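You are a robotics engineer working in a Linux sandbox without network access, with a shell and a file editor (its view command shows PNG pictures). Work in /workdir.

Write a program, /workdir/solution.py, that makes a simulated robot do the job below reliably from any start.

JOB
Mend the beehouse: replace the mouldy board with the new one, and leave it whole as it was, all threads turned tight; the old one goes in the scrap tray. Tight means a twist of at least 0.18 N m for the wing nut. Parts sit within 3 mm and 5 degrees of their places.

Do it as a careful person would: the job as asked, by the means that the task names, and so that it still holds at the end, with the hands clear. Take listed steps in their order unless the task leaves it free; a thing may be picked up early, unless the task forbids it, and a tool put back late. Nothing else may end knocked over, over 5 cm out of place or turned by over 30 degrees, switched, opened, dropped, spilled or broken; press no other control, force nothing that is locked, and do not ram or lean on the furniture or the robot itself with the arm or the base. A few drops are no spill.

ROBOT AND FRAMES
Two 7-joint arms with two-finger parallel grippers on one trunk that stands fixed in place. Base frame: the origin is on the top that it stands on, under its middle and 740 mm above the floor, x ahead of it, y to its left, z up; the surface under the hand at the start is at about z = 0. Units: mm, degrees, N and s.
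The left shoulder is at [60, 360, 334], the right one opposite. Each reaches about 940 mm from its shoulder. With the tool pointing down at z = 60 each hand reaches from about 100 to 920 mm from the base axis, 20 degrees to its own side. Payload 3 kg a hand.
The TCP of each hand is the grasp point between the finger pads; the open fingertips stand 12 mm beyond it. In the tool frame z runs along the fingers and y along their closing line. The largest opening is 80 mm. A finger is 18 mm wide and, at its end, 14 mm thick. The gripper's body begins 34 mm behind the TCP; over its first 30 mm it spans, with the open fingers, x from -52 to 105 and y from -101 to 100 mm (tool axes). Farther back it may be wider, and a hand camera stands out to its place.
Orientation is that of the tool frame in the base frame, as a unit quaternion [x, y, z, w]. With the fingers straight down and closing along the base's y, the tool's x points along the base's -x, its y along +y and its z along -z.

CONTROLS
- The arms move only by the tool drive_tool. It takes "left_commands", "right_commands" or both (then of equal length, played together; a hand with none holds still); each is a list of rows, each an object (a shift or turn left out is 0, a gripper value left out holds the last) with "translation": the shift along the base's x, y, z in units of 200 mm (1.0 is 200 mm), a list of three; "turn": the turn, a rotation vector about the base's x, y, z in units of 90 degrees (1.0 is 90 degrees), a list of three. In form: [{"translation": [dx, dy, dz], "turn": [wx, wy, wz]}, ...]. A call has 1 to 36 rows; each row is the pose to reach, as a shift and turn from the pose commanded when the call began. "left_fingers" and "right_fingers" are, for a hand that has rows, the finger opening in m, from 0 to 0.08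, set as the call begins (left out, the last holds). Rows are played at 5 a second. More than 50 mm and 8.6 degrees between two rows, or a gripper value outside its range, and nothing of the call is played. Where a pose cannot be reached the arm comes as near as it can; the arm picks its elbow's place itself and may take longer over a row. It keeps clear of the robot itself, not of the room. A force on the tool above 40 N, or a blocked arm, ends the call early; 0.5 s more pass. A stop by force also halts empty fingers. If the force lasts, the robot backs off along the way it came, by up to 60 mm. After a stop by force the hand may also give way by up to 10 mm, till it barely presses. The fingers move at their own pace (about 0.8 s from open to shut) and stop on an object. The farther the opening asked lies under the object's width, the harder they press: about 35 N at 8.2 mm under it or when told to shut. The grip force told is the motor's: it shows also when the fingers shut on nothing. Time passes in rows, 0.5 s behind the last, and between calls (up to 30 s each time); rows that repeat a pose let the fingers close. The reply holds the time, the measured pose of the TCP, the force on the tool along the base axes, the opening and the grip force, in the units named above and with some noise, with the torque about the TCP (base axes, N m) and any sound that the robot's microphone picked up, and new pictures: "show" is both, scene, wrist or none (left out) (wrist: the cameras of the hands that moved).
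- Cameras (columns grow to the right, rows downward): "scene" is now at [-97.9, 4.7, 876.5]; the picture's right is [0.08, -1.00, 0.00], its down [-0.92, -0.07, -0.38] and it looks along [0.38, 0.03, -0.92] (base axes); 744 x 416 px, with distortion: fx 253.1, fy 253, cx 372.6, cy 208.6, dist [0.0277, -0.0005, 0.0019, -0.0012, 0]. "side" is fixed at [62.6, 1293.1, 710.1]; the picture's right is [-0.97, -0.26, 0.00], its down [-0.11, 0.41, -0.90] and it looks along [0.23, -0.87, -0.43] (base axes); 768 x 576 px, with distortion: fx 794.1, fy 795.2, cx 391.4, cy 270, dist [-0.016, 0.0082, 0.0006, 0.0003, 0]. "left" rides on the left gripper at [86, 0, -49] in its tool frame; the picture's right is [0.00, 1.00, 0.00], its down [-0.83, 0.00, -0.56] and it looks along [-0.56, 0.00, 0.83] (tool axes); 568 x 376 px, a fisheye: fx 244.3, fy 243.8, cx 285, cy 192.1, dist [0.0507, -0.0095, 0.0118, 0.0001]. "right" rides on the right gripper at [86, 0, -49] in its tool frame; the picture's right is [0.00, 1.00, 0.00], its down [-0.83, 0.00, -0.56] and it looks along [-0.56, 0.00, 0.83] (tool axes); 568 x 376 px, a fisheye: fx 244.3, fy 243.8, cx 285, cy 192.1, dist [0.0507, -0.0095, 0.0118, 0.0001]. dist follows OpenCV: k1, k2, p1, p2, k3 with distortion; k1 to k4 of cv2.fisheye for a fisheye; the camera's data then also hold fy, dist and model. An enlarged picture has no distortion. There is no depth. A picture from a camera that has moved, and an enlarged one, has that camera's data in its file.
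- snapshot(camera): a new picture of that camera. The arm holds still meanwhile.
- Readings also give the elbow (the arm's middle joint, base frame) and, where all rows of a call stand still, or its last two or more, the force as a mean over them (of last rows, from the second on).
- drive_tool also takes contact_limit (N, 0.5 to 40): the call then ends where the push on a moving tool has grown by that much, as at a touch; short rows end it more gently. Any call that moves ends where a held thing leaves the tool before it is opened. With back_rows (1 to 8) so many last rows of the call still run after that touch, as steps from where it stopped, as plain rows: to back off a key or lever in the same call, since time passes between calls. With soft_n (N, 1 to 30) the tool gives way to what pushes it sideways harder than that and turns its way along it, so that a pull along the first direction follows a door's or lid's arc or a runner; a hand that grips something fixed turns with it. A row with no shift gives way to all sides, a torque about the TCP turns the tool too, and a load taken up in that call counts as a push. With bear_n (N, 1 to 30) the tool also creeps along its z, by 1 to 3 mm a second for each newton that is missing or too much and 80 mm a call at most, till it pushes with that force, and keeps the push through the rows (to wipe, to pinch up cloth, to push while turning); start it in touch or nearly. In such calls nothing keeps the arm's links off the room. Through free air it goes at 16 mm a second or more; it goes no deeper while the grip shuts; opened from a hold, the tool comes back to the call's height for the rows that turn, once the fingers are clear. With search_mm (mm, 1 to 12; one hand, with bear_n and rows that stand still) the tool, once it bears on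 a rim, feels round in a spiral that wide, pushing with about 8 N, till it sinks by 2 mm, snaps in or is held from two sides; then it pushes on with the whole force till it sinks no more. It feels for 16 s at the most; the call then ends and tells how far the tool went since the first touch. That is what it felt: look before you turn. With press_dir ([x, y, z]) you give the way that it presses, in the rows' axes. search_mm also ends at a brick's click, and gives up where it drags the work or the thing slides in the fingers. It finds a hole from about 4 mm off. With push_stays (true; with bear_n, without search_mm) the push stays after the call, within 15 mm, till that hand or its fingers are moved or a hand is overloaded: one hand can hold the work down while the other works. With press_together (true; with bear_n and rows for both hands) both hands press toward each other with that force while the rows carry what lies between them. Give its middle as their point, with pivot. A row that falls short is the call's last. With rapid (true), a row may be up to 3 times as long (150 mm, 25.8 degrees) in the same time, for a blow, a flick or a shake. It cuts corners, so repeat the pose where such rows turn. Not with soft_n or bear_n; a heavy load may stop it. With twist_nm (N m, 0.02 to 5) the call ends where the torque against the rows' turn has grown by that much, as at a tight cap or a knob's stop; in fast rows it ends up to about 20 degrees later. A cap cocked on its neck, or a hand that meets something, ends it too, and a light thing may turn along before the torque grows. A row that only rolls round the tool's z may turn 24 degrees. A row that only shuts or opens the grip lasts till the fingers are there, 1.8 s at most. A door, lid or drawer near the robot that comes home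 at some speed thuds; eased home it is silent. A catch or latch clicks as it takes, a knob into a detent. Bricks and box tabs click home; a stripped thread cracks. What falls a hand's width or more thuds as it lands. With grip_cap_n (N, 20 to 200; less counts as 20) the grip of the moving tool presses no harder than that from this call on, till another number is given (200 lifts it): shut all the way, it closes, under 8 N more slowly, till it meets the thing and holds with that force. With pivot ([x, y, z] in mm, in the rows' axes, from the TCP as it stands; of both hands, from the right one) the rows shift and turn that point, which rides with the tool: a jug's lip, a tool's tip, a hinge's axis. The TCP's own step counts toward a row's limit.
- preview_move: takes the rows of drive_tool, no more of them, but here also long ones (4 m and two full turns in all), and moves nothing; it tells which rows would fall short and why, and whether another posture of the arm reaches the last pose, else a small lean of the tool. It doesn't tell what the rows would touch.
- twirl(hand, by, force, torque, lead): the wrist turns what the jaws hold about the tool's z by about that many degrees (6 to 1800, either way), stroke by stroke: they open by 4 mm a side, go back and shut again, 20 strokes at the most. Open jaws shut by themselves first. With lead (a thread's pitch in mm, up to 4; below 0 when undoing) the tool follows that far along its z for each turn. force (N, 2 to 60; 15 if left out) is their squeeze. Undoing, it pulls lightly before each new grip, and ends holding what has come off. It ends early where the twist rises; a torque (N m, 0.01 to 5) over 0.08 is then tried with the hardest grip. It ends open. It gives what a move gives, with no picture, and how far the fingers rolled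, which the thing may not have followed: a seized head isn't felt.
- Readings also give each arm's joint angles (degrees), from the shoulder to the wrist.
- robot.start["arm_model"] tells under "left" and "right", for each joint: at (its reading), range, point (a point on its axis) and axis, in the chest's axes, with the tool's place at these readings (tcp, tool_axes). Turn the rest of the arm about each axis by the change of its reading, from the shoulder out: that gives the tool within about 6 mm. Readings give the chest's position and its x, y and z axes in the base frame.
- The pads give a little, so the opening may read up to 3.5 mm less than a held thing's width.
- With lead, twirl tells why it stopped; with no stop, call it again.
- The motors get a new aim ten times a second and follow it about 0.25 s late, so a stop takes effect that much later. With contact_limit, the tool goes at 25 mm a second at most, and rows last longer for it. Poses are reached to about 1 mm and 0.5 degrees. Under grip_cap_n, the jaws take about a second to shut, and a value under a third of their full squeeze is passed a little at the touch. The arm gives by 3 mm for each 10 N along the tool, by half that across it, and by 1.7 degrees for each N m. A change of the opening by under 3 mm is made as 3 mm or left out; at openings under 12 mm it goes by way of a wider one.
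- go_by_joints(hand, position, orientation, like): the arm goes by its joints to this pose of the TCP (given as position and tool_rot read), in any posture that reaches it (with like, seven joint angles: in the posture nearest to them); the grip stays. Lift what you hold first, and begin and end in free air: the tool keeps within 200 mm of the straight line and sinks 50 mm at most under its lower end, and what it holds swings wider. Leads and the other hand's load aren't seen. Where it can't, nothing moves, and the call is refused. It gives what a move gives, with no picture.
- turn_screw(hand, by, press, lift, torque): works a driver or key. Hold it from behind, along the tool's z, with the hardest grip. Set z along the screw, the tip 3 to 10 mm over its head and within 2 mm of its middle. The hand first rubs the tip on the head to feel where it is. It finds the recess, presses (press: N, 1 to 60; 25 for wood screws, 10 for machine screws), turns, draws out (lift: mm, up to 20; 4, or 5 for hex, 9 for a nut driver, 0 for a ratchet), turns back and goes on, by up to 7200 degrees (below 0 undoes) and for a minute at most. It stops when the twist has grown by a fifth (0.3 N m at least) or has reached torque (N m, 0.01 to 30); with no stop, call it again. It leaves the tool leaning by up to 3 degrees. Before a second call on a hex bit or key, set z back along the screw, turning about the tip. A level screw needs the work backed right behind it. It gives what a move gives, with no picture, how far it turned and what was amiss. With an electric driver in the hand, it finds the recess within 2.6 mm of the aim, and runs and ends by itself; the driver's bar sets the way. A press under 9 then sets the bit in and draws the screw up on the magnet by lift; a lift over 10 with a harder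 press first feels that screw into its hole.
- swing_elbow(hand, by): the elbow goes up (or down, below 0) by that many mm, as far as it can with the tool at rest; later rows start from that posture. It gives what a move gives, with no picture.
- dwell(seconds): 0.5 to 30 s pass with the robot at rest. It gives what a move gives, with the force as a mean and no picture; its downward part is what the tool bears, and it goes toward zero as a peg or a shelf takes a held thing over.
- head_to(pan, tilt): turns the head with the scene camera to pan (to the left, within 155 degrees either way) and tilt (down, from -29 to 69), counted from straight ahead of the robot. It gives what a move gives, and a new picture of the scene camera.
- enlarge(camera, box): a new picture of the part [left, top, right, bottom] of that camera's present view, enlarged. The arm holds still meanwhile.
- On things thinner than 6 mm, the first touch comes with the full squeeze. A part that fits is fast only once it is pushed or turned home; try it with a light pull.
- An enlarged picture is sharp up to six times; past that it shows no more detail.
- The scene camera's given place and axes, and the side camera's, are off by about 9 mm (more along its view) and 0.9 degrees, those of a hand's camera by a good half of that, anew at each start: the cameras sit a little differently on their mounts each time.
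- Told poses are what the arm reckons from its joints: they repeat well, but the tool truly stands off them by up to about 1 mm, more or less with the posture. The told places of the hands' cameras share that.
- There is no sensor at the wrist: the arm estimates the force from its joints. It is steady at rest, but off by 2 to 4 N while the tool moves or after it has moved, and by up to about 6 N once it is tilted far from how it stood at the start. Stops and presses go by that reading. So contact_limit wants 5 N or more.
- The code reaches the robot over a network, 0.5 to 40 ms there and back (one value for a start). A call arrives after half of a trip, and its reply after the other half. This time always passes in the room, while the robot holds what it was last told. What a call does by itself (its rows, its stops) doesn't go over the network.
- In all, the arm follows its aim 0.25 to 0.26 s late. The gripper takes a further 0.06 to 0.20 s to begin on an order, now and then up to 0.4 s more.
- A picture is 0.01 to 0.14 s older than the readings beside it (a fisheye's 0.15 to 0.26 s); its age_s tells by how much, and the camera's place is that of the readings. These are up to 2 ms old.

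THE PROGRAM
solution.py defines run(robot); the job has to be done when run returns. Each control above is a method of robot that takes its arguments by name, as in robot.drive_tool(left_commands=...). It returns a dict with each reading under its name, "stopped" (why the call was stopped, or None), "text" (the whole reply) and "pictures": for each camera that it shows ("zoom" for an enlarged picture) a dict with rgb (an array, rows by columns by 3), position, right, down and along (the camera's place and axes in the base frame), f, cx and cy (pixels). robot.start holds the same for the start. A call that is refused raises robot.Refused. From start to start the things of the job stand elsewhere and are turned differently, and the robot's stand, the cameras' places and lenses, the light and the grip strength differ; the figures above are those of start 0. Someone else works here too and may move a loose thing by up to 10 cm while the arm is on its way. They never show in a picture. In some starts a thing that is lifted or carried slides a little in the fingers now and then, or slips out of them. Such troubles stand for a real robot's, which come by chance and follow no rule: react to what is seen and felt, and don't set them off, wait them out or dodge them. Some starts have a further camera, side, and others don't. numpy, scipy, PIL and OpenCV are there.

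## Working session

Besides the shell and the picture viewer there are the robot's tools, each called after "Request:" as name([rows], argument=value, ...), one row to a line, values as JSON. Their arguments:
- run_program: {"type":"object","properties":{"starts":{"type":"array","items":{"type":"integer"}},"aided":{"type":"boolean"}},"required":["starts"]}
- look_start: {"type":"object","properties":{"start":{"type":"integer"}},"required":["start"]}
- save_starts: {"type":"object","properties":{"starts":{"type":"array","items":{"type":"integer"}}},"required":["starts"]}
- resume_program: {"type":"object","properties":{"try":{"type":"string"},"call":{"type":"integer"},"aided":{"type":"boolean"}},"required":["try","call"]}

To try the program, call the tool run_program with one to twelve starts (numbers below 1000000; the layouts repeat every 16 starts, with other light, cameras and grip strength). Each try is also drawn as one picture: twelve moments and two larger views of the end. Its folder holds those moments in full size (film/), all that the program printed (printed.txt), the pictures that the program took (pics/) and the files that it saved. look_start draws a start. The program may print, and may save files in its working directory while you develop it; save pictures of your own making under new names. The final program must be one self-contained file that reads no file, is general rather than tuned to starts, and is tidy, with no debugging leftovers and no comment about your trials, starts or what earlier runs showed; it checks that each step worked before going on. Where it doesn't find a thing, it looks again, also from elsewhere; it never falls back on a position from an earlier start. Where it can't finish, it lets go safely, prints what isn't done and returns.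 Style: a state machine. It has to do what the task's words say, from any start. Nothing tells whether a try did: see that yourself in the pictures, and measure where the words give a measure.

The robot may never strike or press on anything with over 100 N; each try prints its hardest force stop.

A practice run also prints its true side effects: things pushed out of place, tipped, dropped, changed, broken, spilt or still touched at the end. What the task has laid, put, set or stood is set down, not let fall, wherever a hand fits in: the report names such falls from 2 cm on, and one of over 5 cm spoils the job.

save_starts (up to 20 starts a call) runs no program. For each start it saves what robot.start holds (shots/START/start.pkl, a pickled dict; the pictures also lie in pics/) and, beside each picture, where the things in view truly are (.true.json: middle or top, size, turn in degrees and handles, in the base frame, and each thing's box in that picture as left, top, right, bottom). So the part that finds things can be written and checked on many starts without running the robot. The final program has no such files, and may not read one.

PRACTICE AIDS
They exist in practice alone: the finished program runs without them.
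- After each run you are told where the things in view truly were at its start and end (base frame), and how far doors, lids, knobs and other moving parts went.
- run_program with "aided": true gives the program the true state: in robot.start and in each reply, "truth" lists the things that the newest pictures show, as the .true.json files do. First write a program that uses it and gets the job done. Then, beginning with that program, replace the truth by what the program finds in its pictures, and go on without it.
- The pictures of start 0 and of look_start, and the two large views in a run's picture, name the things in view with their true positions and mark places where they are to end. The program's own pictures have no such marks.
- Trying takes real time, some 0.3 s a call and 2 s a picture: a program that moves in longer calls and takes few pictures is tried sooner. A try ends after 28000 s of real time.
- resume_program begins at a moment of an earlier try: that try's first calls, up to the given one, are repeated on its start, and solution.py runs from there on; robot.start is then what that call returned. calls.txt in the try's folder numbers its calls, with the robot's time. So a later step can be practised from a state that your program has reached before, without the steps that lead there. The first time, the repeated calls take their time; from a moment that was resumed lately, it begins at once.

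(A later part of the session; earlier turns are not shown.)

```bash
cd /workdir && cat src/c_things.py src/d_arms.py
```

```text
# ---------------------------------------------------------------- things
# A part's frame lies in the middle of its underside, with x along its length.

ROD_X, ROD_TOP, FOOT_TOP, TRAY_FLOOR = 45, 161, 22, 4


class Shape:
    """Visible edges, solid boxes, and the top face by whose colour the shape is sought."""

    def __init__(self, half, height, edges, blocks, face=None, border=8, upright=(), fingers=0):
        self.half, self.height, self.blocks, self.upright = half, height, blocks, upright
        self.fixed_edges, self.middle, self.radius = edges, np.array([0, 0, height / 2]), norm([*half, height / 2])
        self.face, x, y = face or (flat(z=height), *half)
        self.inside = carry(self.face, grid(np.linspace(-.92, .92, 9) * x, np.linspace(-.88, .88, 5) * y, [0]))
        self.outside = carry(self.face, outline(x + border, y + border, 0, (x + y + 2 * border) / 10)[:, :3])
        self.claim = np.vstack([outline(*half, 0, 12)[:, :3], self.inside[::2] * (1, 1, 0),
                                grid(steps(20, 10), (-fingers, fingers), [0])])
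        self.skin = np.vstack([carry(m, grid(*[np.linspace(-h, h, int(h / (5 + min(max(half), 200) / 25)) + 2) for h in size]))
                               for m, size in blocks])

    def edges(self, eye):
        return np.vstack([self.fixed_edges] + [flanks(*cylinder, eye) for cylinder in self.upright])


def board_shape():
    """Four grooves run from the open end at -x to an end wall at +x."""
    sides = [((-75, y, 16), (67.5, y, 16)) for y in (7.3, 14.8, 18.2, 25.7)]
    ends = [((-75, a, 16), (-75, b, 16)) for a, b in ((0, 7.3), (14.8, 18.2), (25.7, 29))]
    ends += [((67.5, a, 16), (67.5, b, 16)) for a, b in ((7.3, 14.8), (18.2, 25.7))] + [((75, 0, 16), (75, 29, 16))]
    half = np.vstack([lines(sides, 12), lines([((-75, 29, 16), (75, 29, 16))], 6), lines(ends, 2)])
    edges = [mirrored(half, 1), mirrored(circle(ROD_X, 0, 16, 3.6, 16), 0), outline(75, 29, 0, 10)]
    return Shape((75, 29), 16, np.vstack(edges), [block(75, 29, (0, 16))], fingers=48)


def roof_shape():
    quarter = np.vstack([lines([((0, 12, 30), (88, 12, 30)), ((0, 46, 4), (88, 46, 4))], 6),
                         lines([((88, 0, 30), (88, 12, 30)), ((88, 16, 16.7), (88, 46, 4))], 3)])
    edges = [mirrored(mirrored(quarter, 0), 1), mirrored(circle(ROD_X, 0, 30, 3.6, 16), 0)]
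    blocks = [block(88, 46, (0, 4)), block(88, 28, (0, 11)), block(88, 12, (0, 30))]
    return Shape((88, 46), 30, np.vstack(edges), blocks, (flat(z=8), 88, 46), 10)


def nut_shape():
    profile = [(4.7, 10.4), (12, 20), (18, 20), (18, 10.5)]
    wing = [((a, 2, b), (c, 2, d)) for (a, b), (c, d) in zip(profile, profile[1:])]
    wing = np.vstack([mirrored(lines(wing, 2), 1), lines([((x, -2, 20), (x, 2, 20)) for x in (12, 18)], 1.3)])
    rim = circle(0, 0, 10.4, 7.4, 28)
    edges = [mirrored(wing, 0), rim[np.abs(rim[:, 1]) > 2.5], circle(0, 0, 10.4, 2.75, 16)]
    blocks = [block(6.6, 3.7, (0, 10), flat(yaw=yaw)) for yaw in (0, 60, 120)]
    for side in (flat(), flat(yaw=180)):
        blocks += [block((12, 18), 2, (10.5, 20), side), block((-2.6, 7.6), 2, (8, 20), side @ frame(turn=(0, 37.7, 0)))]
    return Shape((18, 7.5), 20, np.vstack(edges), blocks, (flat(z=11), 12, 4), 16, [(0, 7.4, 2, 9)], 36)


def foot_shape():
    rods = (-ROD_X, ROD_X)
    edges = [outline(95, 54.7, FOOT_TOP, 5, 3)] + [circle(x, 0, ROD_TOP, 1.5, 8) for x in rods]
    blocks = [block(95, 55, (0, FOOT_TOP))] + [block((x - 2, x + 2), 2, (FOOT_TOP, ROD_TOP)) for x in rods]
    return Shape((95, 55), FOOT_TOP, np.vstack(edges), blocks, upright=[(x, 3, 127, 157) for x in rods])


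def tray_shape():
    walls = [block((s * 100, s * 104), 59, (0, 28)) for s in (1, -1)] + [block(104, (s * 55, s * 59), (0, 28)) for s in (1, -1)]
    return Shape((104, 59), 28, outline(104, 59, 28, 5, 14), walls + [block(100, 55, (0, TRAY_FLOOR))],
                 (flat(z=24), 104, 59), 10)


def leaflet_shape():
    """A sheet that leans back towards +x, on its stand."""
    sheet = frame((-21, 0, 135), (0, -60.3, 0))
    blocks = [block(151, 211, (-4, 0), sheet), block((30, 97), 210, (0, 60)), block((30, 60), 210, (0, 200))]
    return Shape((97, 210), 265, carried(sheet, outline(151, 211, 0, 10)), blocks, (sheet, 151, 211), 14)


def trunk_shape():
    """The foot of the robot's pole and the bases of its arms."""
    bases = [block(x, y, (0, z), flat(y=side)) for side in (360, -360)
             for x, y, z in (((0, 132), 45, 140), ((-90, 116), 86, 140), ((-90, 80), 95, 20))]
    return Shape((200, 455), 140, None, bases + [block(45, 45, (0, 300))])


BOARD, ROOF, NUT, FOOT = board_shape(), roof_shape(), nut_shape(), foot_shape()
TRAY, LEAFLET, TRUNK = tray_shape(), leaflet_shape(), trunk_shape()

# Tints. The third number tells whether a thing is dark or bright, where that matters.
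YELLOW, BRASS, TERRACOTTA = (.05, -.72, 0), (.12, -.62, 0), (.3, -.11, 0)
BLACK, WHITE = (-.22, .14, -1), (-.22, .13, 1)


class Thing:
    """A thing and what carries it: the bench (None), another thing or an arm."""

    def __init__(self, name, shape, *colours, home=None):
        self.name, self.shape, self.colours, self.home = name, shape, list(colours), home
        self.carrier = self.offset = None

    @property
    def pose(self):
        return self.offset if self.carrier is None else self.carrier.pose @ self.offset

    def set(self, pose, carrier=None):
        self.carrier, self.offset = carrier, pose if carrier is None else inv(carrier.pose) @ pose

    def blocks(self):
        return moved(self.pose, self.shape.blocks)

    def skin(self):
        return carry(self.pose, self.shape.skin)

    def bottom(self):
        return self.skin()[:, 2].min()

    def edges(self, eye):
        return carried(self.pose, self.shape.edges(carry(inv(self.pose), eye)))


def bench_tone(view):
    """The tints that the wooden bench top has in this view, in the shade and in the light."""
    uv = view.pixels(grid(steps(270, 15) + 400, steps(390, 15), [0]))
    tints = view.sample(view.tints, uv[view.frames(uv)])
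    wood = tints[tints[:, 0] > np.quantile(tints[:, 0], .6) - .12]
    lit = wood[:, 2] > np.quantile(wood[:, 2], (.1, .9)).mean()
    return np.median(wood[~lit], 0), np.median(wood[lit], 0)


def likeness(tints, colours):
    """0 to 1 for each tint: how well it matches one of the colours."""
    best = np.zeros(tints.shape[:-1], np.float32)
    for *hue, light in colours:
        size = norm(hue)
        along, across = (tints[..., :2] @ np.float32(axis / size) for axis in (np.array(hue), np.array([-hue[1], hue[0]])))
        match = np.clip((along / size - .35) / .3, 0, 1) * np.exp(-(across / (.08 + .27 * np.abs(along))) ** 4)
        if light:
            match *= np.clip((tints[..., 2] - .5) * light * 4 + .5, 0, 1)
        best = np.maximum(best, match)
    return best


def seek(view, match, shape, places, blocks, yaws=None):
    """The pose, at one of the places, where the shape's top face best covers the matching pixels; and its score."""
    middles = places + (0, 0, shape.face[2, 3])
    places = places[view.sample(cv2.blur(match, (5, 5)), view.pixels(middles)) > .3]
    places = places[view.sees(places + (0, 0, shape.face[2, 3]), blocks)]
    best = None, 0
    for yaw in np.arange(-90, 90, 5) if yaws is None else yaws:
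        if len(places):
            uv = [view.pixels(carry(flat(yaw=yaw), points) + places[:, None]) for points in (shape.inside, shape.outside)]
            inside, outside = ((view.sample(match, u) * view.frames(u)).mean(1) for u in uv)
            score = inside - outside
            if score.max() > best[1]:
                best = flat(*places[score.argmax()], yaw), score.max()
    return best


def align(view, edges, pose, reach, swing, blocks):
    """The slide and turn on the level, about `pose`, that lays the edges on the picture's; and the share met."""
    edges = edges[view.sees(edges[:, :3], blocks)]
    if len(edges) < 25:
        return np.eye(4), 0
    centre = frame(pose[:3, 3])
    local = carried(inv(centre), edges)
    pitch = norm(edges[:, :3] - view.eye, axis=1).min() / view.picture['f']
    step = max(1.6 * pitch, reach / 9)
    shifts = grid(steps(step * np.ceil(reach / step), step), steps(step * np.ceil(reach / step), step), [0])
    turn = np.degrees(1.5 * step / norm(local[:, :2], axis=1).max())
    yaws = steps(turn * np.ceil(swing / turn), turn)
    scores = np.array([view.support(carried(centre @ flat(yaw=yaw), local), shifts, 1.0) for yaw in yaws])
    row, column = np.unravel_index(scores.argmax(), scores.shape)
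    start = centre @ flat(*shifts[column], yaws[row])
    x, share = fit_edges(lambda x: [(view, view.camera, carried(start @ flat(*x), local))], (3, 3, .7, 5), (3, 2, 2))
    return start @ flat(x[0], x[1], 0, x[3]) @ inv(centre), share


def lengthwise(view, edges, pose, blocks):
    """The slide along the pose's x at which the edges find most support in the picture."""
    edges, slides = edges[view.sees(edges[:, :3], blocks)], steps(105, 1)
    return slides[view.support(edges, np.outer(slides, pose[:3, 0]), 1.0).argmax()] if len(edges) else 0


@cache
def hand_blocks(gap):
    """The gripper, its camera and its flange, in tool axes."""
    fingers = [block(10, np.sort(s * (gap / 2 + np.array(y))), z)
               for s in (1, -1) for y, z in (((0, 14), (-8, 12)), ((6, 21), (-18, -8)), ((4, 25), (-34, -18)))]
    return fingers + [block(18, 101, (-50, -34)), block(26, 103, (-100, -50)), block((-52, -26), 17, (-84, -44)),
                      block((66, 106), 24, (-70, -34)), block((55, 90), 14, (-95, -66)), block((26, 60), 14, (-110, -82)),
                      block(46, 46, (-170, -100))]


def own_blocks(view):
    """What of the hand stands in its camera's way."""
    return moved(view.tool, hand_blocks(view.gap)[:8])


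def fit_in_hand(view, shape, pose, reach):
    """The pose of a held part that may have slid or tipped between the pads; and the share of edges met."""
    def edges_at(placed):
        edges = carried(placed, shape.edges(carry(inv(placed), view.eye)))
        return edges[view.sees(edges[:, :3], own_blocks(view) + moved(placed, shape.blocks))]

    best = pose, -1
    shifts = grid(steps(reach, .75), [0], steps(reach, .75)) @ view.tool[:3, :3].T
    for tip in steps(reach, 1):
        tipped = view.tool @ frame(turn=(0, tip, 0)) @ inv(view.tool) @ pose
        edges = edges_at(tipped)
        if len(edges) >= 20:
            scores = view.support(edges, shifts, 1.5)
            if scores.max() > best[1]:
                best = frame(shifts[scores.argmax()]) @ tipped, scores.max()
    if best[1] < 0:
        return pose, 0
    local = carried(inv(view.tool), edges_at(best[0]))
    x, share = fit_edges(lambda x: [(view, view.camera, carried(view.tool @ nudge(x), local))],
                         (2, .5, 2, .2, 2, .2), (4, 3, 2))
    return view.tool @ nudge(x) @ inv(view.tool) @ best[0], share


class Silhouette:
    """What a view shows round a place: rays from the eye, and for each how well it has the colour sought."""

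    def __init__(self, view, match, known, centre, radius, blocks):
        plane = steps(radius, radius / 20)
        facing = Rotation.align_vectors([centre - view.eye], [(0, 0, 1)])[0].as_rotvec(degrees=True)
        rays = carry(frame(centre - view.eye, facing), grid(plane, plane, [0]))
        uv = view.pixels(view.eye + rays)
        shown = view.sample(match, uv)
        tells = view.frames(uv) & ~view.sample(known, uv) & ((shown > .5) | view.sees(view.eye + .9 * rays, blocks))
        self.eye, self.points, self.shown = view.eye, view.eye + 2 * rays[tells], shown[tells]

    def overlap(self, blocks):
        """The intersection and the union of the boxes' outline with the colour."""
        covered = hidden(blocks, self.eye, self.points)
        return self.shown[covered].sum(), np.maximum(self.shown, covered).sum()


def fit_outline(silhouettes, shape, starts, freedom):
    """From the best few starting poses, the pose in which the shape best fills the silhouettes; and the share it does."""
    def placed(x, start):
        centre = carry(start, shape.middle)
        return frame(centre) @ nudge(x) @ frame(-centre) @ start

    def misfit(x, start):
        pose = placed(x, start)
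        common, either = np.sum([silhouette.overlap(moved(pose, shape.blocks)) for silhouette in silhouettes], 0)
        return 1 - common / (either + 1e-9) + .01 * (1 - pose[2, 2])

    fits = [(misfit(np.zeros(6), start), start) for start in starts]
    for count, size in ((8, 1), (3, .6), (1, .3)):
        simplex = size * np.vstack([np.zeros(6), np.diag(freedom)])
        refine = partial(minimize, misfit, simplex[0], method='Nelder-Mead', options={'initial_simplex': simplex, 'maxfev': 130})
        found = [(refine(args=(start,)), start) for _, start in sorted(fits, key=lambda fit: fit[0])[:count]]
        fits = [(result.fun, placed(result.x, start)) for result, start in found]
    return fits[0][1], 1 - fits[0][0]


def closed_end(view, pose, blocks):
    """Above 0 where the board's end wall lies at its +x end: only at the open end do grooves break the top face."""
    contrast = []
    for end in (-1, 1):
        along = end * np.array([69.5, 71, 72.5])
        groove, rib = (carry(pose, grid(along, across, [16])) for across in ((-22, -11, 11, 22), (-3, -1, 1, 3)))
        seen = view.sees(groove, blocks) & view.sees(rib, blocks)
        if seen.sum() < 5:
            return 0
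        groove, rib = (view.sample(view.logs, view.pixels(points[seen])) for points in (groove, rib))
        contrast.append(np.median(norm(groove - rib, axis=1)))
    return contrast[0] - contrast[1]


def grooves_shown(views, pose):
    """How clearly, 0 to 1, the views show a board's grooves where this pose has them."""
    grooves = carried(pose, BOARD.fixed_edges[np.abs(BOARD.fixed_edges[:, 1]) < 27])
    facing = [view for view in views if carry(inv(pose), view.eye)[2] > 40]
    return max((view.support(grooves, np.zeros((1, 3)), 1.5)[0] for view in facing), default=.3)


def rib_tints(view, pose, blocks, shift=0):
    """The tints along a board's middle rib; with `shift`, at points that much further along."""
    points = grid(steps(66, 2), steps(5, 2.5), [16])
    points = points[np.abs(np.abs(points[:, 0]) - ROD_X) > 10]
    points = points[view.sees(carry(pose, points), blocks)]
    return view.sample(view.tints, view.pixels(carry(pose @ flat(shift), points)))
# ---------------------------------------------------------------- arms


class Mishap(Exception):
    """A step has gone wrong in a way that a fresh look may mend. `lost` is a thing that has to be found anew."""

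    def __init__(self, what, lost=None):
        super().__init__(what)
        self.lost = lost


class Arm:
    """Moves one hand along poses and keeps its readings."""

    NEAR, FAR = 212, 706  # the distances from shoulder to wrist that the elbow can make

    def __init__(self, robot, side, rest):
        self.robot, self.side, self.rest = robot, side, rest
        self.sign = 1 if side == 'left' else -1
        self.shoulder = np.array([60, 360 * self.sign, 334])
        self.mount, self.tone = CAMERA, NO_TONE
        self.held = self.width = None
        self.read(robot.start)
        self.aim = self.pose

    def read(self, reply):
        keys = 'position', 'tool_rot', 'finger_gap', 'contact_force', 'torque'
        place, turn, self.gap, force, torque = (reply[f'{self.side}_{key}'] for key in keys)
        self.pose = frame(place, Rotation.from_quat(turn).as_rotvec(degrees=True))
        self.load, self.twist = -force[2], torque[2]

    def wrist(self, pose):
        back = carry(pose, (0, 0, -207))
        inward = self.shoulder - back
        inward -= pose[:3, 2] * (inward @ pose[:3, 2])
        return back + 88 * inward / norm(inward)

    def span(self, pose):
        return norm(self.wrist(pose) - self.shoulder)

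    def bearing(self, pose):
        return np.degrees(np.arctan2(pose[1, 3] - self.shoulder[1], pose[0, 3] - self.shoulder[0]))

    def roll(self, pose):
        """The tool's heading, counted from the middle of the last joint's range."""
        return wrap(heading(pose) - self.bearing(pose) + 45 * self.sign)

    def reaches(self, pose, spare=0):
        return self.NEAR + spare <= self.span(pose) <= self.FAR - spare and abs(self.roll(pose)) < 140

    def in_reach(self, pose, spare=4):
        """The pose, leant about the TCP just so far that the arm spans it."""
        across, centre = flat(yaw=self.bearing(pose))[:3, 1], frame(pose[:3, 3])
        for _ in range(45):
            span = self.span(pose)
            if self.NEAR + spare <= span <= self.FAR - spare:
                break
            pose = centre @ frame(turn=across * (1 if span < self.FAR / 2 else -1)) @ inv(centre) @ pose
        return pose

    def midway(self, goal, height):
        """A pose half way to the goal, drawn in towards the shoulder."""
        bearing, roll = ((angle(self.aim) + angle(goal)) / 2 for angle in (self.bearing, self.roll))
        return flat(*self.shoulder[:2], height, bearing) @ grip(430, 0, 0, roll - 45 * self.sign)

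    def blocks(self, pose, gap, laden):
        """The hand and the wrist; if laden, also what the hand holds."""
        blocks = moved(pose, hand_blocks(gap)) + [block((-60, 134), 60, (-55, 60), flat(*self.wrist(pose), self.bearing(pose)))]
        return blocks + (moved(pose @ self.held.offset, self.held.shape.blocks) if laden and self.held else [])

    def path(self, *poses, pace=45, turn=8):
        """Rows from the present aim through the poses. They go round the shoulder, and the wrist stays in its range."""
        rows, pivot = [], frame(self.shoulder)
        for start, goal in zip((self.aim, *poses), poses):
            swing = wrap(self.bearing(goal) - self.bearing(start))
            yaw = swing + self.roll(goal) - self.roll(start)
            tilt = turn_of(inv(start) @ flat(yaw=-yaw) @ goal)
            a, b = start[:3, 3] - self.shoulder, carry(flat(yaw=-swing), goal[:3, 3] - self.shoulder)
            length = np.hypot(norm(b - a), np.radians(swing) * max(norm(a[:2]), norm(b[:2])))
            count = int(max(1, np.ceil(length / pace), np.ceil(np.hypot(yaw, norm(tilt)) / turn)))
            for share in np.arange(1, count + 1) / count:
                rows.append(flat(yaw=yaw * share) @ start @ frame(turn=tilt * share))
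                rows[-1][:3, 3] = carry(pivot @ flat(yaw=swing * share), a + share * (b - a))
        return rows

    def commands(self, rows):
        commands, last = [], np.zeros(3)
        for row in rows:
            turn = turn_of(row @ inv(self.aim))
            last = min(turn, turn * (1 - 360 / (norm(turn) + 1e-9)), key=lambda way: norm(way - last))
            commands.append({'translation': ((row - self.aim)[:3, 3] / 200).tolist(), 'turn': (last / 90).tolist()})
        return {f'{self.side}_commands': commands}

    def can(self, rows):
        rows = rows[::-(len(rows) // 37 + 1)][::-1]
        return 'fall short' not in self.robot.preview_move(**self.commands(rows))['text']

    def play(self, rows, gap=None, **limits):
        """Plays the rows; False where one of the given limits has ended them."""
        fingers = {} if gap is None else {f'{self.side}_fingers': gap / 1000}
        for first in range(0, len(rows), 36):
            part = rows[first:first + 36]
            reply = self.robot.drive_tool(**self.commands(part), **fingers, **limits)
            self.read(reply)
            stopped = reply['stopped']
            if not stopped and ('bear_n' in limits or close(self.pose, part[-1], 5, 4)):
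                self.aim = self.pose if 'bear_n' in limits else part[-1]
                continue
            self.aim = self.pose
            if stopped and 'asked' in stopped:
                return False
            raise Mishap(f'the {self.side} hand was ' + (stopped or 'left short of its aim'))
        return True

    def move(self, *poses, gap=None, settle=2, **pace):
        """Sets the fingers, then goes through the poses and comes to rest."""
        rows = [self.aim] * (gap is not None) + self.path(*poses, **pace)
        self.play(rows + rows[-1:] * settle, gap)

    def feel(self, goal, force):
        """Goes slowly to the goal or to a touch. Returns how far the goal still is."""
        self.play(self.path(goal, pace=5), contact_limit=force)
        return differ(self.aim, goal)[0]

    def fold(self, joints):
        """Takes the posture nearest to these joint angles at the place of rest, if there is a way to it."""
        turn = Rotation.from_matrix(self.rest[:3, :3]).as_quat()
        with suppress(self.robot.Refused):
            self.read(self.robot.go_by_joints(hand=self.side, position=self.rest[:3, 3].tolist(),
                                              orientation=turn.tolist(), like=joints))
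            self.aim = self.pose

    def look(self, box=None):
        """A picture from the hand at rest. The next move starts from where the hand truly is."""
        reply = self.robot.enlarge(camera=self.side, box=box) if box else self.robot.snapshot(camera=self.side)
        picture = next(iter(reply['pictures'].values()))
        view = View(picture, self.pose[:3, 3], self.gap, self.mount, self.tone)
        self.pose = self.aim = view.tool
        return view
```

```bash
cd /workdir && cat src/e_bench.py
```

```text
# ---------------------------------------------------------------- the bench

BOARDS, NUT_SEAT, NUT_START = 6, 148, 154.5
WALL, BENCH_END = 715, -395  # the working room ends here, ahead and to the right
ASKEW = 8  # a part that leans more than this does not lie on its base
SPOTS = grid(np.arange(150, WALL, 15), np.arange(BENCH_END, 340, 15), [0])


class Bench:
    """What stands on the bench, kept up to date from pictures."""

    def __init__(self):
        self.house, self.trunk = Thing('beehouse', FOOT), Thing('robot', TRUNK)
        self.tray, self.leaflet = Thing('scrap tray', TRAY, BLACK), Thing('leaflet', LEAFLET, WHITE)
        self.new = Thing('new board', BOARD, YELLOW)
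        self.boards = [Thing(f'board {n + 1}', BOARD, home=flat(z=FOOT_TOP + 16 * n)) for n in range(BOARDS)]
        self.roof = Thing('roof', ROOF, TERRACOTTA, home=flat(z=FOOT_TOP + 16 * BOARDS))
        self.nuts = [Thing(f'{name} wing nut', NUT, BRASS, home=flat(x, 0, NUT_START))
                     for name, x in (('near', -ROD_X), ('far', ROD_X))]
        self.trunk.set(flat())
        for part in self.boards + [self.roof]:
            part.carrier, part.offset = self.house, part.home
        for nut in self.nuts:
            nut.carrier, nut.offset = self.house, at_height(nut.home, NUT_SEAT)
        self.bare, self.reserved = np.zeros(len(SPOTS), bool), {}

    def things(self, but=()):
        """The things whose place is known."""
        things = [self.trunk, self.leaflet, self.tray, self.house, self.new, self.roof] + self.boards + self.nuts
        return [thing for thing in things if thing not in but and thing.offset is not None
                and (thing.carrier is not self.house or self.house.offset is not None)]

    def stack(self):
        return [part for part in self.boards + [self.new, self.roof] if part.carrier is self.house]

    def in_place(self, part):
        return part.carrier is self.house and close(part.offset, part.home, 3, 5)

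    def top(self):
        """The uppermost of the parts that are stacked on the rods."""
        return max(self.stack(), key=lambda part: part.offset[2, 3], default=self.house)

    def screens(self, view, but=()):
        """All that may hide something in this view."""
        return own_blocks(view) + [box for thing in self.things(but) for box in thing.blocks()]

    def note_bare(self, view):
        """Marks the spots at which the view shows bare bench top."""
        tints = np.abs(view.sample(cv2.medianBlur(view.tints, 5), view.pixels(SPOTS)))
        self.bare |= view.sees(SPOTS, self.screens(view)) & (tints < (.13, .13, .8)).all(1)

    def edges(self, view, thing):
        return np.vstack([part.edges(view.eye) for part in ([thing, self.top()] if thing is self.house else [thing])])

    def match(self, view, thing, reach):
        """Shifts a thing to where the view shows its edges. Returns how well they and its colour agree, 0 to about 1."""
        swing = 90 if thing.shape is NUT else 6
        shift, share = align(view, self.edges(view, thing), thing.pose, reach, swing, self.screens(view))
        thing.set(shift @ thing.pose, thing.carrier)
        part = self.top() if thing is self.house else thing
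        face = carry(part.pose, part.shape.inside)
        face = face[view.sees(face, self.screens(view, [part]))]
        if len(face) > 8 and part.colours:
            colour = likeness(view.sample(view.tints, view.pixels(face)), part.colours).mean()
            share = (share + .15 * (colour > .92)) * (colour > .2)
        return share

    def track(self, view, thing, reach=8):
        """Corrects the pose of a thing that lies about where it was, or slid along its length; False if it isn't there."""
        before = thing.offset
        if tilt(thing.pose) > ASKEW:
            silhouette = self.silhouette(view, thing, carry(thing.pose, thing.shape.middle))
            pose, share = fit_outline([silhouette], thing.shape, [thing.pose], (4, 4, 0, 0, 0, 6))
            thing.offset = pose if share > .6 else before
            return share > .6
        share, best = self.match(view, thing, reach), thing.offset
        slide = lengthwise(view, self.edges(view, thing), thing.pose, self.screens(view))
        if thing.shape is not NUT and abs(slide) > 3:
            thing.offset = best @ flat(slide)
            share, best = max((share, best), (self.match(view, thing, 4) - .05, thing.offset), key=lambda fit: fit[0])
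        thing.offset = best if share > .55 else before
        if share > .55 and thing.shape is BOARD and closed_end(view, thing.pose, self.screens(view)) < -.2:
            thing.offset = best @ flat(yaw=180)
            self.match(view, thing, reach)
        return share > .55

    def colour_maps(self, view, thing):
        """How well each pixel has the thing's colour, and which pixels belong to other things that may have it too."""
        colours = (self.top() if thing is self.house else thing).colours

        def alike(other):
            if other.colours and other is not self.leaflet:
                return likeness(np.array(other.colours), colours).max() > .15
            return other is self.leaflet or other.shape is BOARD

        others = [other for other in self.things([thing, thing.carrier]) if other.carrier is not thing and alike(other)]
        return likeness(view.tints, colours), view.covered([box for other in others for box in other.blocks()])

    def silhouette(self, view, part, centre):
        return Silhouette(view, *self.colour_maps(view, part), centre, 1.3 * part.shape.radius, self.screens(view, [part]))

    def patches(self, view, part):
        """The places where the view shows a patch of the part's colour and about its size, the nearest first."""
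        match, known = self.colour_maps(view, part)
        xs, ys = np.arange(0, WALL + 60, 2), np.arange(BENCH_END - 60, 760, 2)
        points = grid(xs, ys, [10])
        uv = view.pixels(points)
        shown = (view.sample(match * ~known, uv) > .5) & view.frames(uv)
        labels = cv2.connectedComponents(shown.reshape(len(xs), -1).astype(np.uint8))[1].ravel()
        sizes = np.bincount(labels) / np.prod(part.shape.half)
        places = [points[labels == label].mean(0) for label in np.flatnonzero((sizes > .25) & (sizes < 4))]
        return sorted(places, key=lambda place: apart(frame(place), part.pose))

    def pin_down(self, views, part, place):
        """Finds how a part lies from its outline in several views, the first of which shows it over `place`."""
        shape, eye = part.shape, views[0].eye
        disc = grid(*[steps(shape.radius, shape.radius / 6)] * 2, [0])
        layers = np.array([place + (eye - place) * (z - place[2]) / (eye[2] - place[2]) + disc for z in range(4, 190, 3)])
        votes = sum(view.sample(match * ~known, view.pixels(layers))
                    for view in views for match, known in [self.colour_maps(view, part)]) ** 3 + 1e-9
        level = votes.sum(1).argmax()
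        centre = np.average(layers[level], 0, votes[level])
        starts = [flat(*centre, yaw) @ frame(turn=(roll, 0, 0)) @ frame(turn=(0, pitch, 0)) @ frame(-shape.middle)
                  for yaw, roll, pitch in grid(range(0, 360, 20), range(0, 181, 30), (-50, -25, 0, 25, 50, 90))]
        pose, share = fit_outline([self.silhouette(view, part, centre) for view in views[-3:]], shape, starts,
                                  [shape.radius / 7] * 3 + [15] * 3)
        if share < .6:
            return False
        if shape is BOARD:
            pose = max(pose, pose @ frame((0, 0, 16), (180, 0, 0)), key=lambda way: way[2, 2] + grooves_shown(views, way))
        pose = pose if tilt(pose) > ASKEW else flat(*pose[:3, 3], heading(pose))
        self.lay(part, raised(pose, -self.fall(part, pose)))
        self.track(views[-1], part)
        return True

    def fall(self, part, pose):
        """How far a part at this pose is above the bench top, or above what else lies under its lowest points."""
        skin = carry(pose, part.shape.skin)
        bottom, blocks = skin[:, 2].min(), [box for thing in self.things([part]) for box in thing.blocks()]
        feet = skin[skin[:, 2] < bottom + 3]
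        return next((drop for drop in np.arange(-3, bottom - 1, .5) if distance(blocks, feet - (0, 0, drop)).min() < .3), bottom)

    def lay(self, thing, pose):
        """Notes a loose thing at a pose, or on the tray's floor if that is about where it is."""
        thing.set(pose)
        if thing is not self.tray and self.tray.offset is not None and tilt(pose) < ASKEW and pose[2, 3] < 2 * TRAY_FLOOR:
            if (np.abs(carry(inv(self.tray.pose), pose[:3, 3])[:2]) < TRAY.half).all():
                thing.set(at_height(pose, TRAY_FLOOR), self.tray)

    def spot(self, view, thing):
        """Finds the thing in the view: where it was, or else wherever its colour shows."""
        if thing.offset is not None and self.track(view, thing):
            return True
        sought = self.top() if thing is self.house else thing
        rise = sought.offset[2, 3] if thing is self.house else 0
        step = {NUT: 3, LEAFLET: 12}.get(sought.shape, 6)
        places = grid(np.arange(0, WALL, step), np.arange(BENCH_END - 60, 720, step), [rise])
        own = [thing] + [part for part in self.things() if part.carrier is thing]
        match, known = self.colour_maps(view, thing)
        pose, score = seek(view, match * ~known, sought.shape, places, self.screens(view, own),
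                           steps(45, 3) if thing is self.leaflet else None)
        if score < .4:
            return False
        before = thing.carrier, thing.offset
        if thing.offset is not None and abs(wrap(heading(pose) - heading(thing.pose))) > 90:
            pose = pose @ flat(yaw=180)
        self.lay(thing, at_height(pose, 0))
        if self.track(view, thing, 2 * step):
            return True
        thing.carrier, thing.offset = before
        return False

    def on_rod(self, view, place):
        """The place, shifted to the tip of the rod that the view shows there."""
        foot, eye = frame((*place[:2, 3], 0)), view.eye - place[:3, 3]
        edges = np.vstack([circle(0, 0, ROD_TOP, 1.65, 16), flanks(0, 3, NUT_SEAT + 1, ROD_TOP - 4, eye, .7)])
        shift, share = align(view, carried(foot, edges), foot, 3, 0, own_blocks(view))
        return frame((shift @ foot - foot)[:3, 3] * (share > .6)) @ place

    def sits(self, view, part):
        """Whether the view shows the part lying flat on the rods. Notes it if a board lies the other way round."""
        if part.shape is NUT:
            return self.track(view, part, 4)
        if not self.track(view, self.house):
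            return False
        if part.shape is BOARD and closed_end(view, part.pose, self.screens(view)) < -.5:
            part.offset = part.offset @ flat(yaw=180)
        pose, share = fit_in_hand(view, part.shape, part.pose, 6)
        return share > .55 and close(pose, part.pose, 2.5, 2)

    def examine(self, view, board):
        """Learns the top board's colour and which way it and those under it face. True if it is blotched with mould."""
        tints, before, after = (rib_tints(view, board.pose, self.screens(view), shift) for shift in (0, -4, 4))
        mouldy = np.median(norm((before - after)[:, :2], axis=1)) > .065
        thirds = np.array_split(tints[np.argsort(tints[:, 1])], 3 if mouldy else 1)
        board.colours = [np.median(share, 0) * (1, 1, 0) for share in thirds]
        if not mouldy and closed_end(view, board.pose, self.screens(view)) < -.2:
            for part in self.stack():
                part.offset = part.home = part.home @ flat(yaw=180)
        return mouldy

    def clearances(self, arm, poses, gap, but=(), laden=True):
        """For each pose of the arm's tool, the room that is left to the things, the wall and the bench top."""
        points = np.vstack([thing.skin() for thing in self.things([arm.held, *but])])
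        rooms = []
        for pose in poses:
            blocks = arm.blocks(pose, gap, laden)
            near = points[norm(points - carry(pose, (0, 0, -100)), axis=1) < 260]
            extents = np.array([np.abs(middle[:3, :3]) @ half * (1, 0, -1) + middle[:3, 3] for middle, half in blocks])
            rooms.append(min(distance(blocks, near).min(initial=WALL - extents[:, 0].max()), extents[6:10, 2].min()))
        return np.array(rooms)

    def room(self, shape, pose, but=()):
        """How far a shape at this pose, and the fingers that hold it, would be from the things, seen from above."""
        points = np.vstack([thing.skin() for thing in self.things(but)])
        return cKDTree(points[:, :2]).query(carry(pose, shape.claim)[:, :2])[0].min()

    def lies_well(self, part):
        """Whether a part rests on its base in the open, or is a board that rests in the tray."""
        if part.carrier is self.tray:
            return part.shape is BOARD
        return tilt(part.pose) < ASKEW and part.bottom() < 1 and self.room(part.shape, part.pose, [part]) > 5

    def free_places(self, part, arms, margin, avoid=()):
        """Poses on the bare bench with this margin round the part and the fingers; those that waste least room first."""
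        poses = {thing: thing.pose for thing in self.things([part])}
        claims = [carry(pose, thing.shape.claim) for thing, pose in [*poses.items(), *self.reserved.items()] if thing is not part]
        points = np.vstack([thing.skin() for thing in poses] + claims)
        crowd, tall, spots = cKDTree(points[:, :2]), cKDTree(points[points[:, 2] > 40, :2]), SPOTS[:, :2]
        usable = (crowd.query(spots)[0] > part.shape.half[1] + margin) & (tall.query(spots)[0] > 60)
        for arm in arms:
            usable &= np.abs(norm(spots - arm.shoulder[:2], axis=1) - 525) < 250
        for thing in avoid:
            usable &= norm(spots - thing.pose[:2, 3], axis=1) > 300
        spots = spots[usable]
        cost = norm(spots - part.pose[:2, 3], axis=1) / 20
        places = []
        for yaw in range(0, 180, 15):
            covered = spots[:, None] + carry(flat(yaw=yaw), part.shape.claim)[:, :2]
            edge = np.minimum(WALL - covered[..., 0], covered[..., 1] - BENCH_END + margin)
            room = np.minimum(crowd.query(covered, distance_upper_bound=150)[0], np.minimum(edge, 150))
            fits = room.min(1) > margin
            bare = self.bare[cKDTree(SPOTS[:, :2]).query(covered[fits])[1]].mean(1)
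            costs = (cost + room.mean(1))[fits] + 300 * np.maximum(.9 - bare, 0)
            places += [(c, *spot, 0, yaw) for c, spot in zip(costs, spots[fits])]
        return (flat(*place[1:]) for place in sorted(places))
```

```bash
cd /workdir && sed -n 1,260p src/f_hands.py
```

```text
# ---------------------------------------------------------------- handling

CRUISE, HOVER, MARGINS = 230, 45, (30, 22, 14)

# For each shape: the tool's usual pose on it, and the opening with which to come and go.
# A board is held off its middle, so that the rods pass on either side of the hand's body.
HOLDS = {BOARD: grip(-12.7, 0, 14), ROOF: grip(0, 0, 32), NUT: grip(0, 0, 14)}
OPENINGS = {BOARD: 69, ROOF: 60, NUT: 46}
# Postures of the left arm at rest: ready for work, and with its wide shoulder joint turned out of the right hand's way.
READY, TUCKED = [-55, 0, 0, 90, 0, 90, 0], [55, 0, -110, 90, 0, 90, 0]


def odd_grips(shape, pose):
    """Every tool pose in which a part at this pose can be held well enough to lay it down anew."""
    def over(x, y, floor, yaw, lean):
        return grip(x, y, floor + 12.4 * np.cos(np.radians(lean)) + 9 * abs(np.sin(np.radians(lean))), yaw, lean)

    leans = 0, 12, 24, 34, 42, -18
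    if shape is ROOF:
        holds = [over(along, 0, 19, 0, lean) for lean in leans for along in (0, 25, -25, 70, -70)]
    elif shape is BOARD:
        holds = [over(along, 0, 1.5, 0, lean) for lean in leans for along in (-12.7, 15, -40, 40, -62, 62)]
        holds += [frame((0, 0, 8), (90, 0, 0)) @ over(0, 0, 12, yaw, lean) for lean in leans for yaw in (0, 180)]
        holds += [frame((0, 0, 16), (180, 0, 0)) @ over(62, 0, 1.5, 0, lean) for lean in (42, 34, 24)]
    else:
        holds = [over(0, 0, 1.5, yaw, lean) for lean in leans for yaw in (0, 25, -25)]
    grips = [pose @ flat(yaw=yaw) @ hold for hold in holds for yaw in (0, 180)]
    if shape is NUT:
        tips, floor = carry(pose, (0, 0, 15)), carry(pose, NUT.skin)[:, 2].min()
        yaws = np.degrees(np.arctan2(pose[1, 0], pose[0, 0])) + np.array([90, 72, 108, -90, -72, -108])
        grips += [over(*tips[:2], floor, yaw, lean) for lean in leans for yaw in yaws]
    return [goal for goal in grips if tilt(goal) > 125]


def eased(pose):
    """The tool pose, leant back so far that the hand clears a level top."""
    x, y = pose[2, :2]
    excess = 180 - tilt(pose) - (45 if x > 2 * abs(y) else 18)
    return pose @ frame(turn=np.array([y, -x, 0]) / np.hypot(x, y) * excess) if excess > 0 else pose


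def girth(part, tool):
    """How wide a part is between the pads."""
    points = carry(inv(tool), part.skin())
    return np.ptp(points[(np.abs(points[:, 0]) < 10) & (points[:, 2] < 13), 1])


class Hands:
    """Looking, taking and setting down, with one arm at work and the other at rest."""

    def __init__(self, robot, bench):
        self.bench = bench
        self.right = Arm(robot, 'right', grip(300, -600, 520))
        self.left = Arm(robot, 'left', flat(60, 360, 0, 55) @ grip(560, 0, 520))
        self.lookouts = {self.right: grip(330, -200, 330, 0, 20), self.left: grip(330, 480, 400, 0, 20)}
        self.working, self.goal, self.troubled = None, None, []

    def other(self, arm):
        return self.left if arm is self.right else self.right

    def use(self, arm):
        """Makes this the arm at work."""
        if arm is not self.working:
            self.travel(self.other(arm), self.other(arm).rest)
            self.left.fold(READY if arm is self.left else TUCKED)
            self.working = arm
        if arm.tone is NO_TONE:
            self.calibrate(arm)

    def calibrate(self, arm):
        """Finds from the hand's own fingers where its camera sits, and from the bench top how it sees colours."""
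        for yaw in (0, 25, -25):
            self.travel(arm, flat(*self.lookouts[arm][:3, 3], yaw) @ grip(lean=20), 80)
            mount, share = mount_from_fingers(arm.look([90, 230, 480, 376]))
            if share > .75:
                arm.mount = mount
                arm.tone = bench_tone(arm.look())
                return
        raise Mishap(f'the {arm.side} camera does not show the fingers clearly')

    def route(self, arm, goal, gap, then=()):
        """Rows to the goal, straight or over the things, whichever leaves more room; None if there is no way."""
        detours, ways = [[]], []
        for height in (CRUISE, CRUISE + 90):
            up, down = ([arm.in_reach(at_height(pose, height))] * bool(pose[2, 3] < height) for pose in (arm.aim, goal))
            detours += [up + down, up + [arm.midway(goal, height + 20)] + down]
        for poses in (detour + [goal] for detour in detours):
            rooms = self.bench.clearances(arm, arm.path(*poses, pace=14), gap)
            if rooms.min() > 1:
                ways.append((np.square(np.maximum(28 - rooms, 0)).sum() + len(rooms), poses))
        for _, poses in sorted(ways, key=lambda way: way[0]):
            if arm.can(arm.path(*poses, *then)):
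                return arm.path(*poses) + [goal] * 2

    def travel(self, arm, goal, gap=None):
        if gap is None and close(arm.aim, goal, 1, 1):
            return
        rows = self.route(arm, goal, arm.gap if gap is None else gap)
        if not rows:
            raise Mishap(f'the {arm.side} hand has no free way')
        arm.play(rows, gap)

    def suits(self, arm, goal, gap, but=(), spare=0):
        """Whether the hand can come down to the goal from above."""
        if not arm.reaches(goal, spare):
            return False
        descent = [arm.in_reach(pose, 0) for pose in (goal, goal @ flat(z=-HOVER / 2), raised(goal, HOVER))]
        return self.bench.clearances(arm, descent, gap, but, laden=False).min() > (1.5 if goal[2, 3] > 40 else 4 + .75 * spare)

    def plan(self, arm, goals, gap, but=()):
        """The first goal that the arm can get to, and the rows that bring it above that goal.

        A goal on the bench that has twice led to a mishap is passed over.
        """
        goals = (goal for goal in goals if goal[2, 3] > 40 or sum(close(goal, bad, 8, 8) for bad in self.troubled) < 2)
        for goal in islice((goal for goal in goals if self.suits(arm, goal, gap, but)), 30):
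            self.use(arm)
            rows = self.route(arm, arm.in_reach(raised(goal, HOVER)), gap, [goal @ flat(z=-HOVER / 2), goal])
            if rows:
                self.goal = goal
                return goal, rows
        return None, None

    def grips(self, arm, part, pose, odd=False):
        """Tool poses for holding a part, the handiest first: one for the stack with the camera facing away from the robot."""
        def strain(goal):
            hold = inv(pose) @ goal
            return (max(250 - arm.span(raised(goal, HOVER)), 0) + .8 * (180 - tilt(goal)) + abs(arm.roll(goal)) / 12
                    + norm(hold[:2, 3]) / 5 + 3 * differ(hold, eased(hold))[1])

        def facing(goal):
            return abs(heading(self.bench.house.pose @ part.home @ inv(pose) @ goal))

        if odd:
            return sorted(odd_grips(part.shape, pose), key=strain)
        usual = (pose @ flat(yaw=yaw) @ HOLDS[part.shape] for yaw in (0, 180) if tilt(pose) < ASKEW)
        return sorted(usual, key=strain if part.shape is NUT or part.home is None else facing)

    def plan_grip(self, arm, part, odd=False):
        return self.plan(arm, self.grips(arm, part, part.pose, odd), OPENINGS[part.shape], [part])

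    def look_from(self, arm, *poses):
        """A view from the first of the poses that the arm can get to, or None."""
        self.use(arm)
        for pose in poses:
            rows = self.route(arm, arm.in_reach(pose), 80)
            if rows:
                arm.play(rows, 80)
                return arm.look()

    def look_round(self, thing):
        """Views from one place after another, first from above the thing's last place."""
        stations = [(self.right, grip(260, 0, 400)), (self.left, self.lookouts[self.left]),
                    (self.right, self.lookouts[self.right]), (self.right, grip(330, 130, 380, 180)),
                    (self.right, grip(400, 220, 340, 0, 20)), (self.right, grip(520, -220, 340, 0, 20)),
                    (self.right, grip(200, -140, 340, 140)), (self.left, grip(400, 560, 340, -140))]
        if thing.offset is not None:
            x, y = thing.pose[:2, 3]
            arm = self.left if y > 300 else self.right
            stations.insert(0, (arm, flat(x, y, 330, arm.bearing(thing.pose)) @ grip(50, 0, 0, 0, 10)))
        for view in filter(None, (self.look_from(*station) for station in stations)):
            self.bench.note_bare(view)
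            yield view

    def look_about(self, place, radius):
        """Enlarged views of all that lies within this radius of a place, from three sides."""
        arm = self.left if place[1] > 300 else self.right
        heights = (150, CRUISE, 330)[int(apart(frame(place), self.bench.house.pose) < 130):]
        for yaw in arm.bearing(frame(place)) - 45 * arm.sign + np.array([-100, 0, 100]):
            view = self.look_from(arm, *(grip(*place[:2], height, yaw) for height in heights))
            if view:
                uv = np.clip(view.pixels(place + circle(0, 0, 10, radius)[:, :3]), 0, view.image.shape[1::-1])
                yield arm.look([*uv.min(0).astype(int).tolist(), *uv.max(0).astype(int).tolist()])

    def find(self, thing):
        """Looks for a thing that stands on its base. Returns the view that shows it."""
        for view in self.look_round(thing):
            if self.bench.spot(view, thing):
                return view
        raise Mishap(f'the {thing.name} is not to be found')

    def locate(self, part):
        """Looks for a part that may lie anyhow: by its colour from afar, then by its outline from several sides."""
        tried = []
        for view in self.look_round(part):
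            for place in self.bench.patches(view, part)[:2]:
                if all(norm(place - other) > 15 for other in tried):
                    tried.append(place)
                    if self.bench.pin_down([view, *self.look_about(place, part.shape.radius + 40)], part, place):
                        return
        raise Mishap(f'the {part.name} is not to be found')

    def look_at_house(self):
        """A look from close beside the house, which shows its rods and its top part."""
        arm, house = self.right, self.bench.house
        self.use(arm)
        yaw = 180 * (abs(wrap(heading(house.pose))) > 90)
        self.travel(arm, house.pose @ flat(yaw=yaw) @ grip(-12.7, -55, CRUISE - 20), 80)
        return arm.look()

    def view_house(self):
        view = self.look_at_house()
        if not self.bench.spot(view, self.bench.house):
            raise Mishap('the beehouse is not as it should be', self.bench.house)
        return view

    def trace(self, part):
        """Finds a part that has got away, on the rods or wherever it has fallen; and lays it anew if it lies badly."""
        bench, house, seat = self.bench, self.bench.house, None
        if part.home is not None and apart(part.pose, house.pose @ part.home) < 12:
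            seat = part.pose if part.carrier is house else house.pose @ part.home
            part.set(seat, house)
            if bench.sits(self.look_at_house(), part):
                return
        self.locate(part)
        if seat is not None and differ(part.pose, seat)[0] < 6 and tilt(part.pose) < ASKEW:
            part.set(seat, house)
            return
        for _ in range(4):
            if bench.lies_well(part) or not self.relay(part):
                return

    def approach(self, arm, part, odd=False):
        """Brings the open hand above the part and looks at it there. Returns the pose in which to grip it."""
        on_rods = part.carrier is self.bench.house and part.shape is not NUT
        for _ in range(4):
            goal, rows = self.plan_grip(arm, part, odd)
            if not rows:
                raise Mishap(f'the {arm.side} hand cannot get at the {part.name}', part)
            arm.play(rows, OPENINGS[part.shape])
            hold, seen = inv(part.pose) @ goal, self.bench.house if on_rods else part
            if not self.bench.spot(arm.look(), seen):
                raise Mishap(f'the {part.name} is not where it was', seen)
            for yaw in (0, 180) if part.shape is NUT else (0,):
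                if close(part.pose @ flat(yaw=yaw) @ hold, goal, 6, 5):
                    return part.pose @ flat(yaw=yaw) @ hold
        raise Mishap(f'the {part.name} is seen somewhere else each time', part)

    def seize(self, arm, part, odd=False):
        """Shuts the fingers on a part, without lifting it."""
        goal = self.approach(arm, part, odd)
        arm.move(arm.in_reach(goal @ flat(z=-HOVER / 2), 0), pace=12, settle=0)
        if arm.feel(goal, 10) > 1.5 and arm.feel(goal, 10) > 1.5:
            raise Mishap(f'something is in the way at the {part.name}', part)
        arm.move(gap=0, settle=1)
        arm.width = arm.gap
        if abs(arm.gap + 1 - girth(part, goal)) > 3.5:
            raise Mishap(f'the fingers did not shut on the {part.name}', part)

    def lift(self, arm, part):
        """Lifts a seized part clear of the bench, or of the rods."""
        start, before = arm.aim, (part.carrier, part.offset)
        rise = max(ROD_TOP + 22 - part.bottom(), 20) if apart(part.pose, self.bench.house.pose) < 60 else HOVER
        part.carrier, part.offset, arm.held = arm, inv(start) @ part.pose, part
        arm.move(arm.in_reach(raised(start, rise)), pace=8)
        if arm.load > 9:
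            arm.move(start, pace=5)
            arm.held, (part.carrier, part.offset) = None, before
            raise Mishap(f'the {part.name} does not come free')
        self.check_hold(arm)
```

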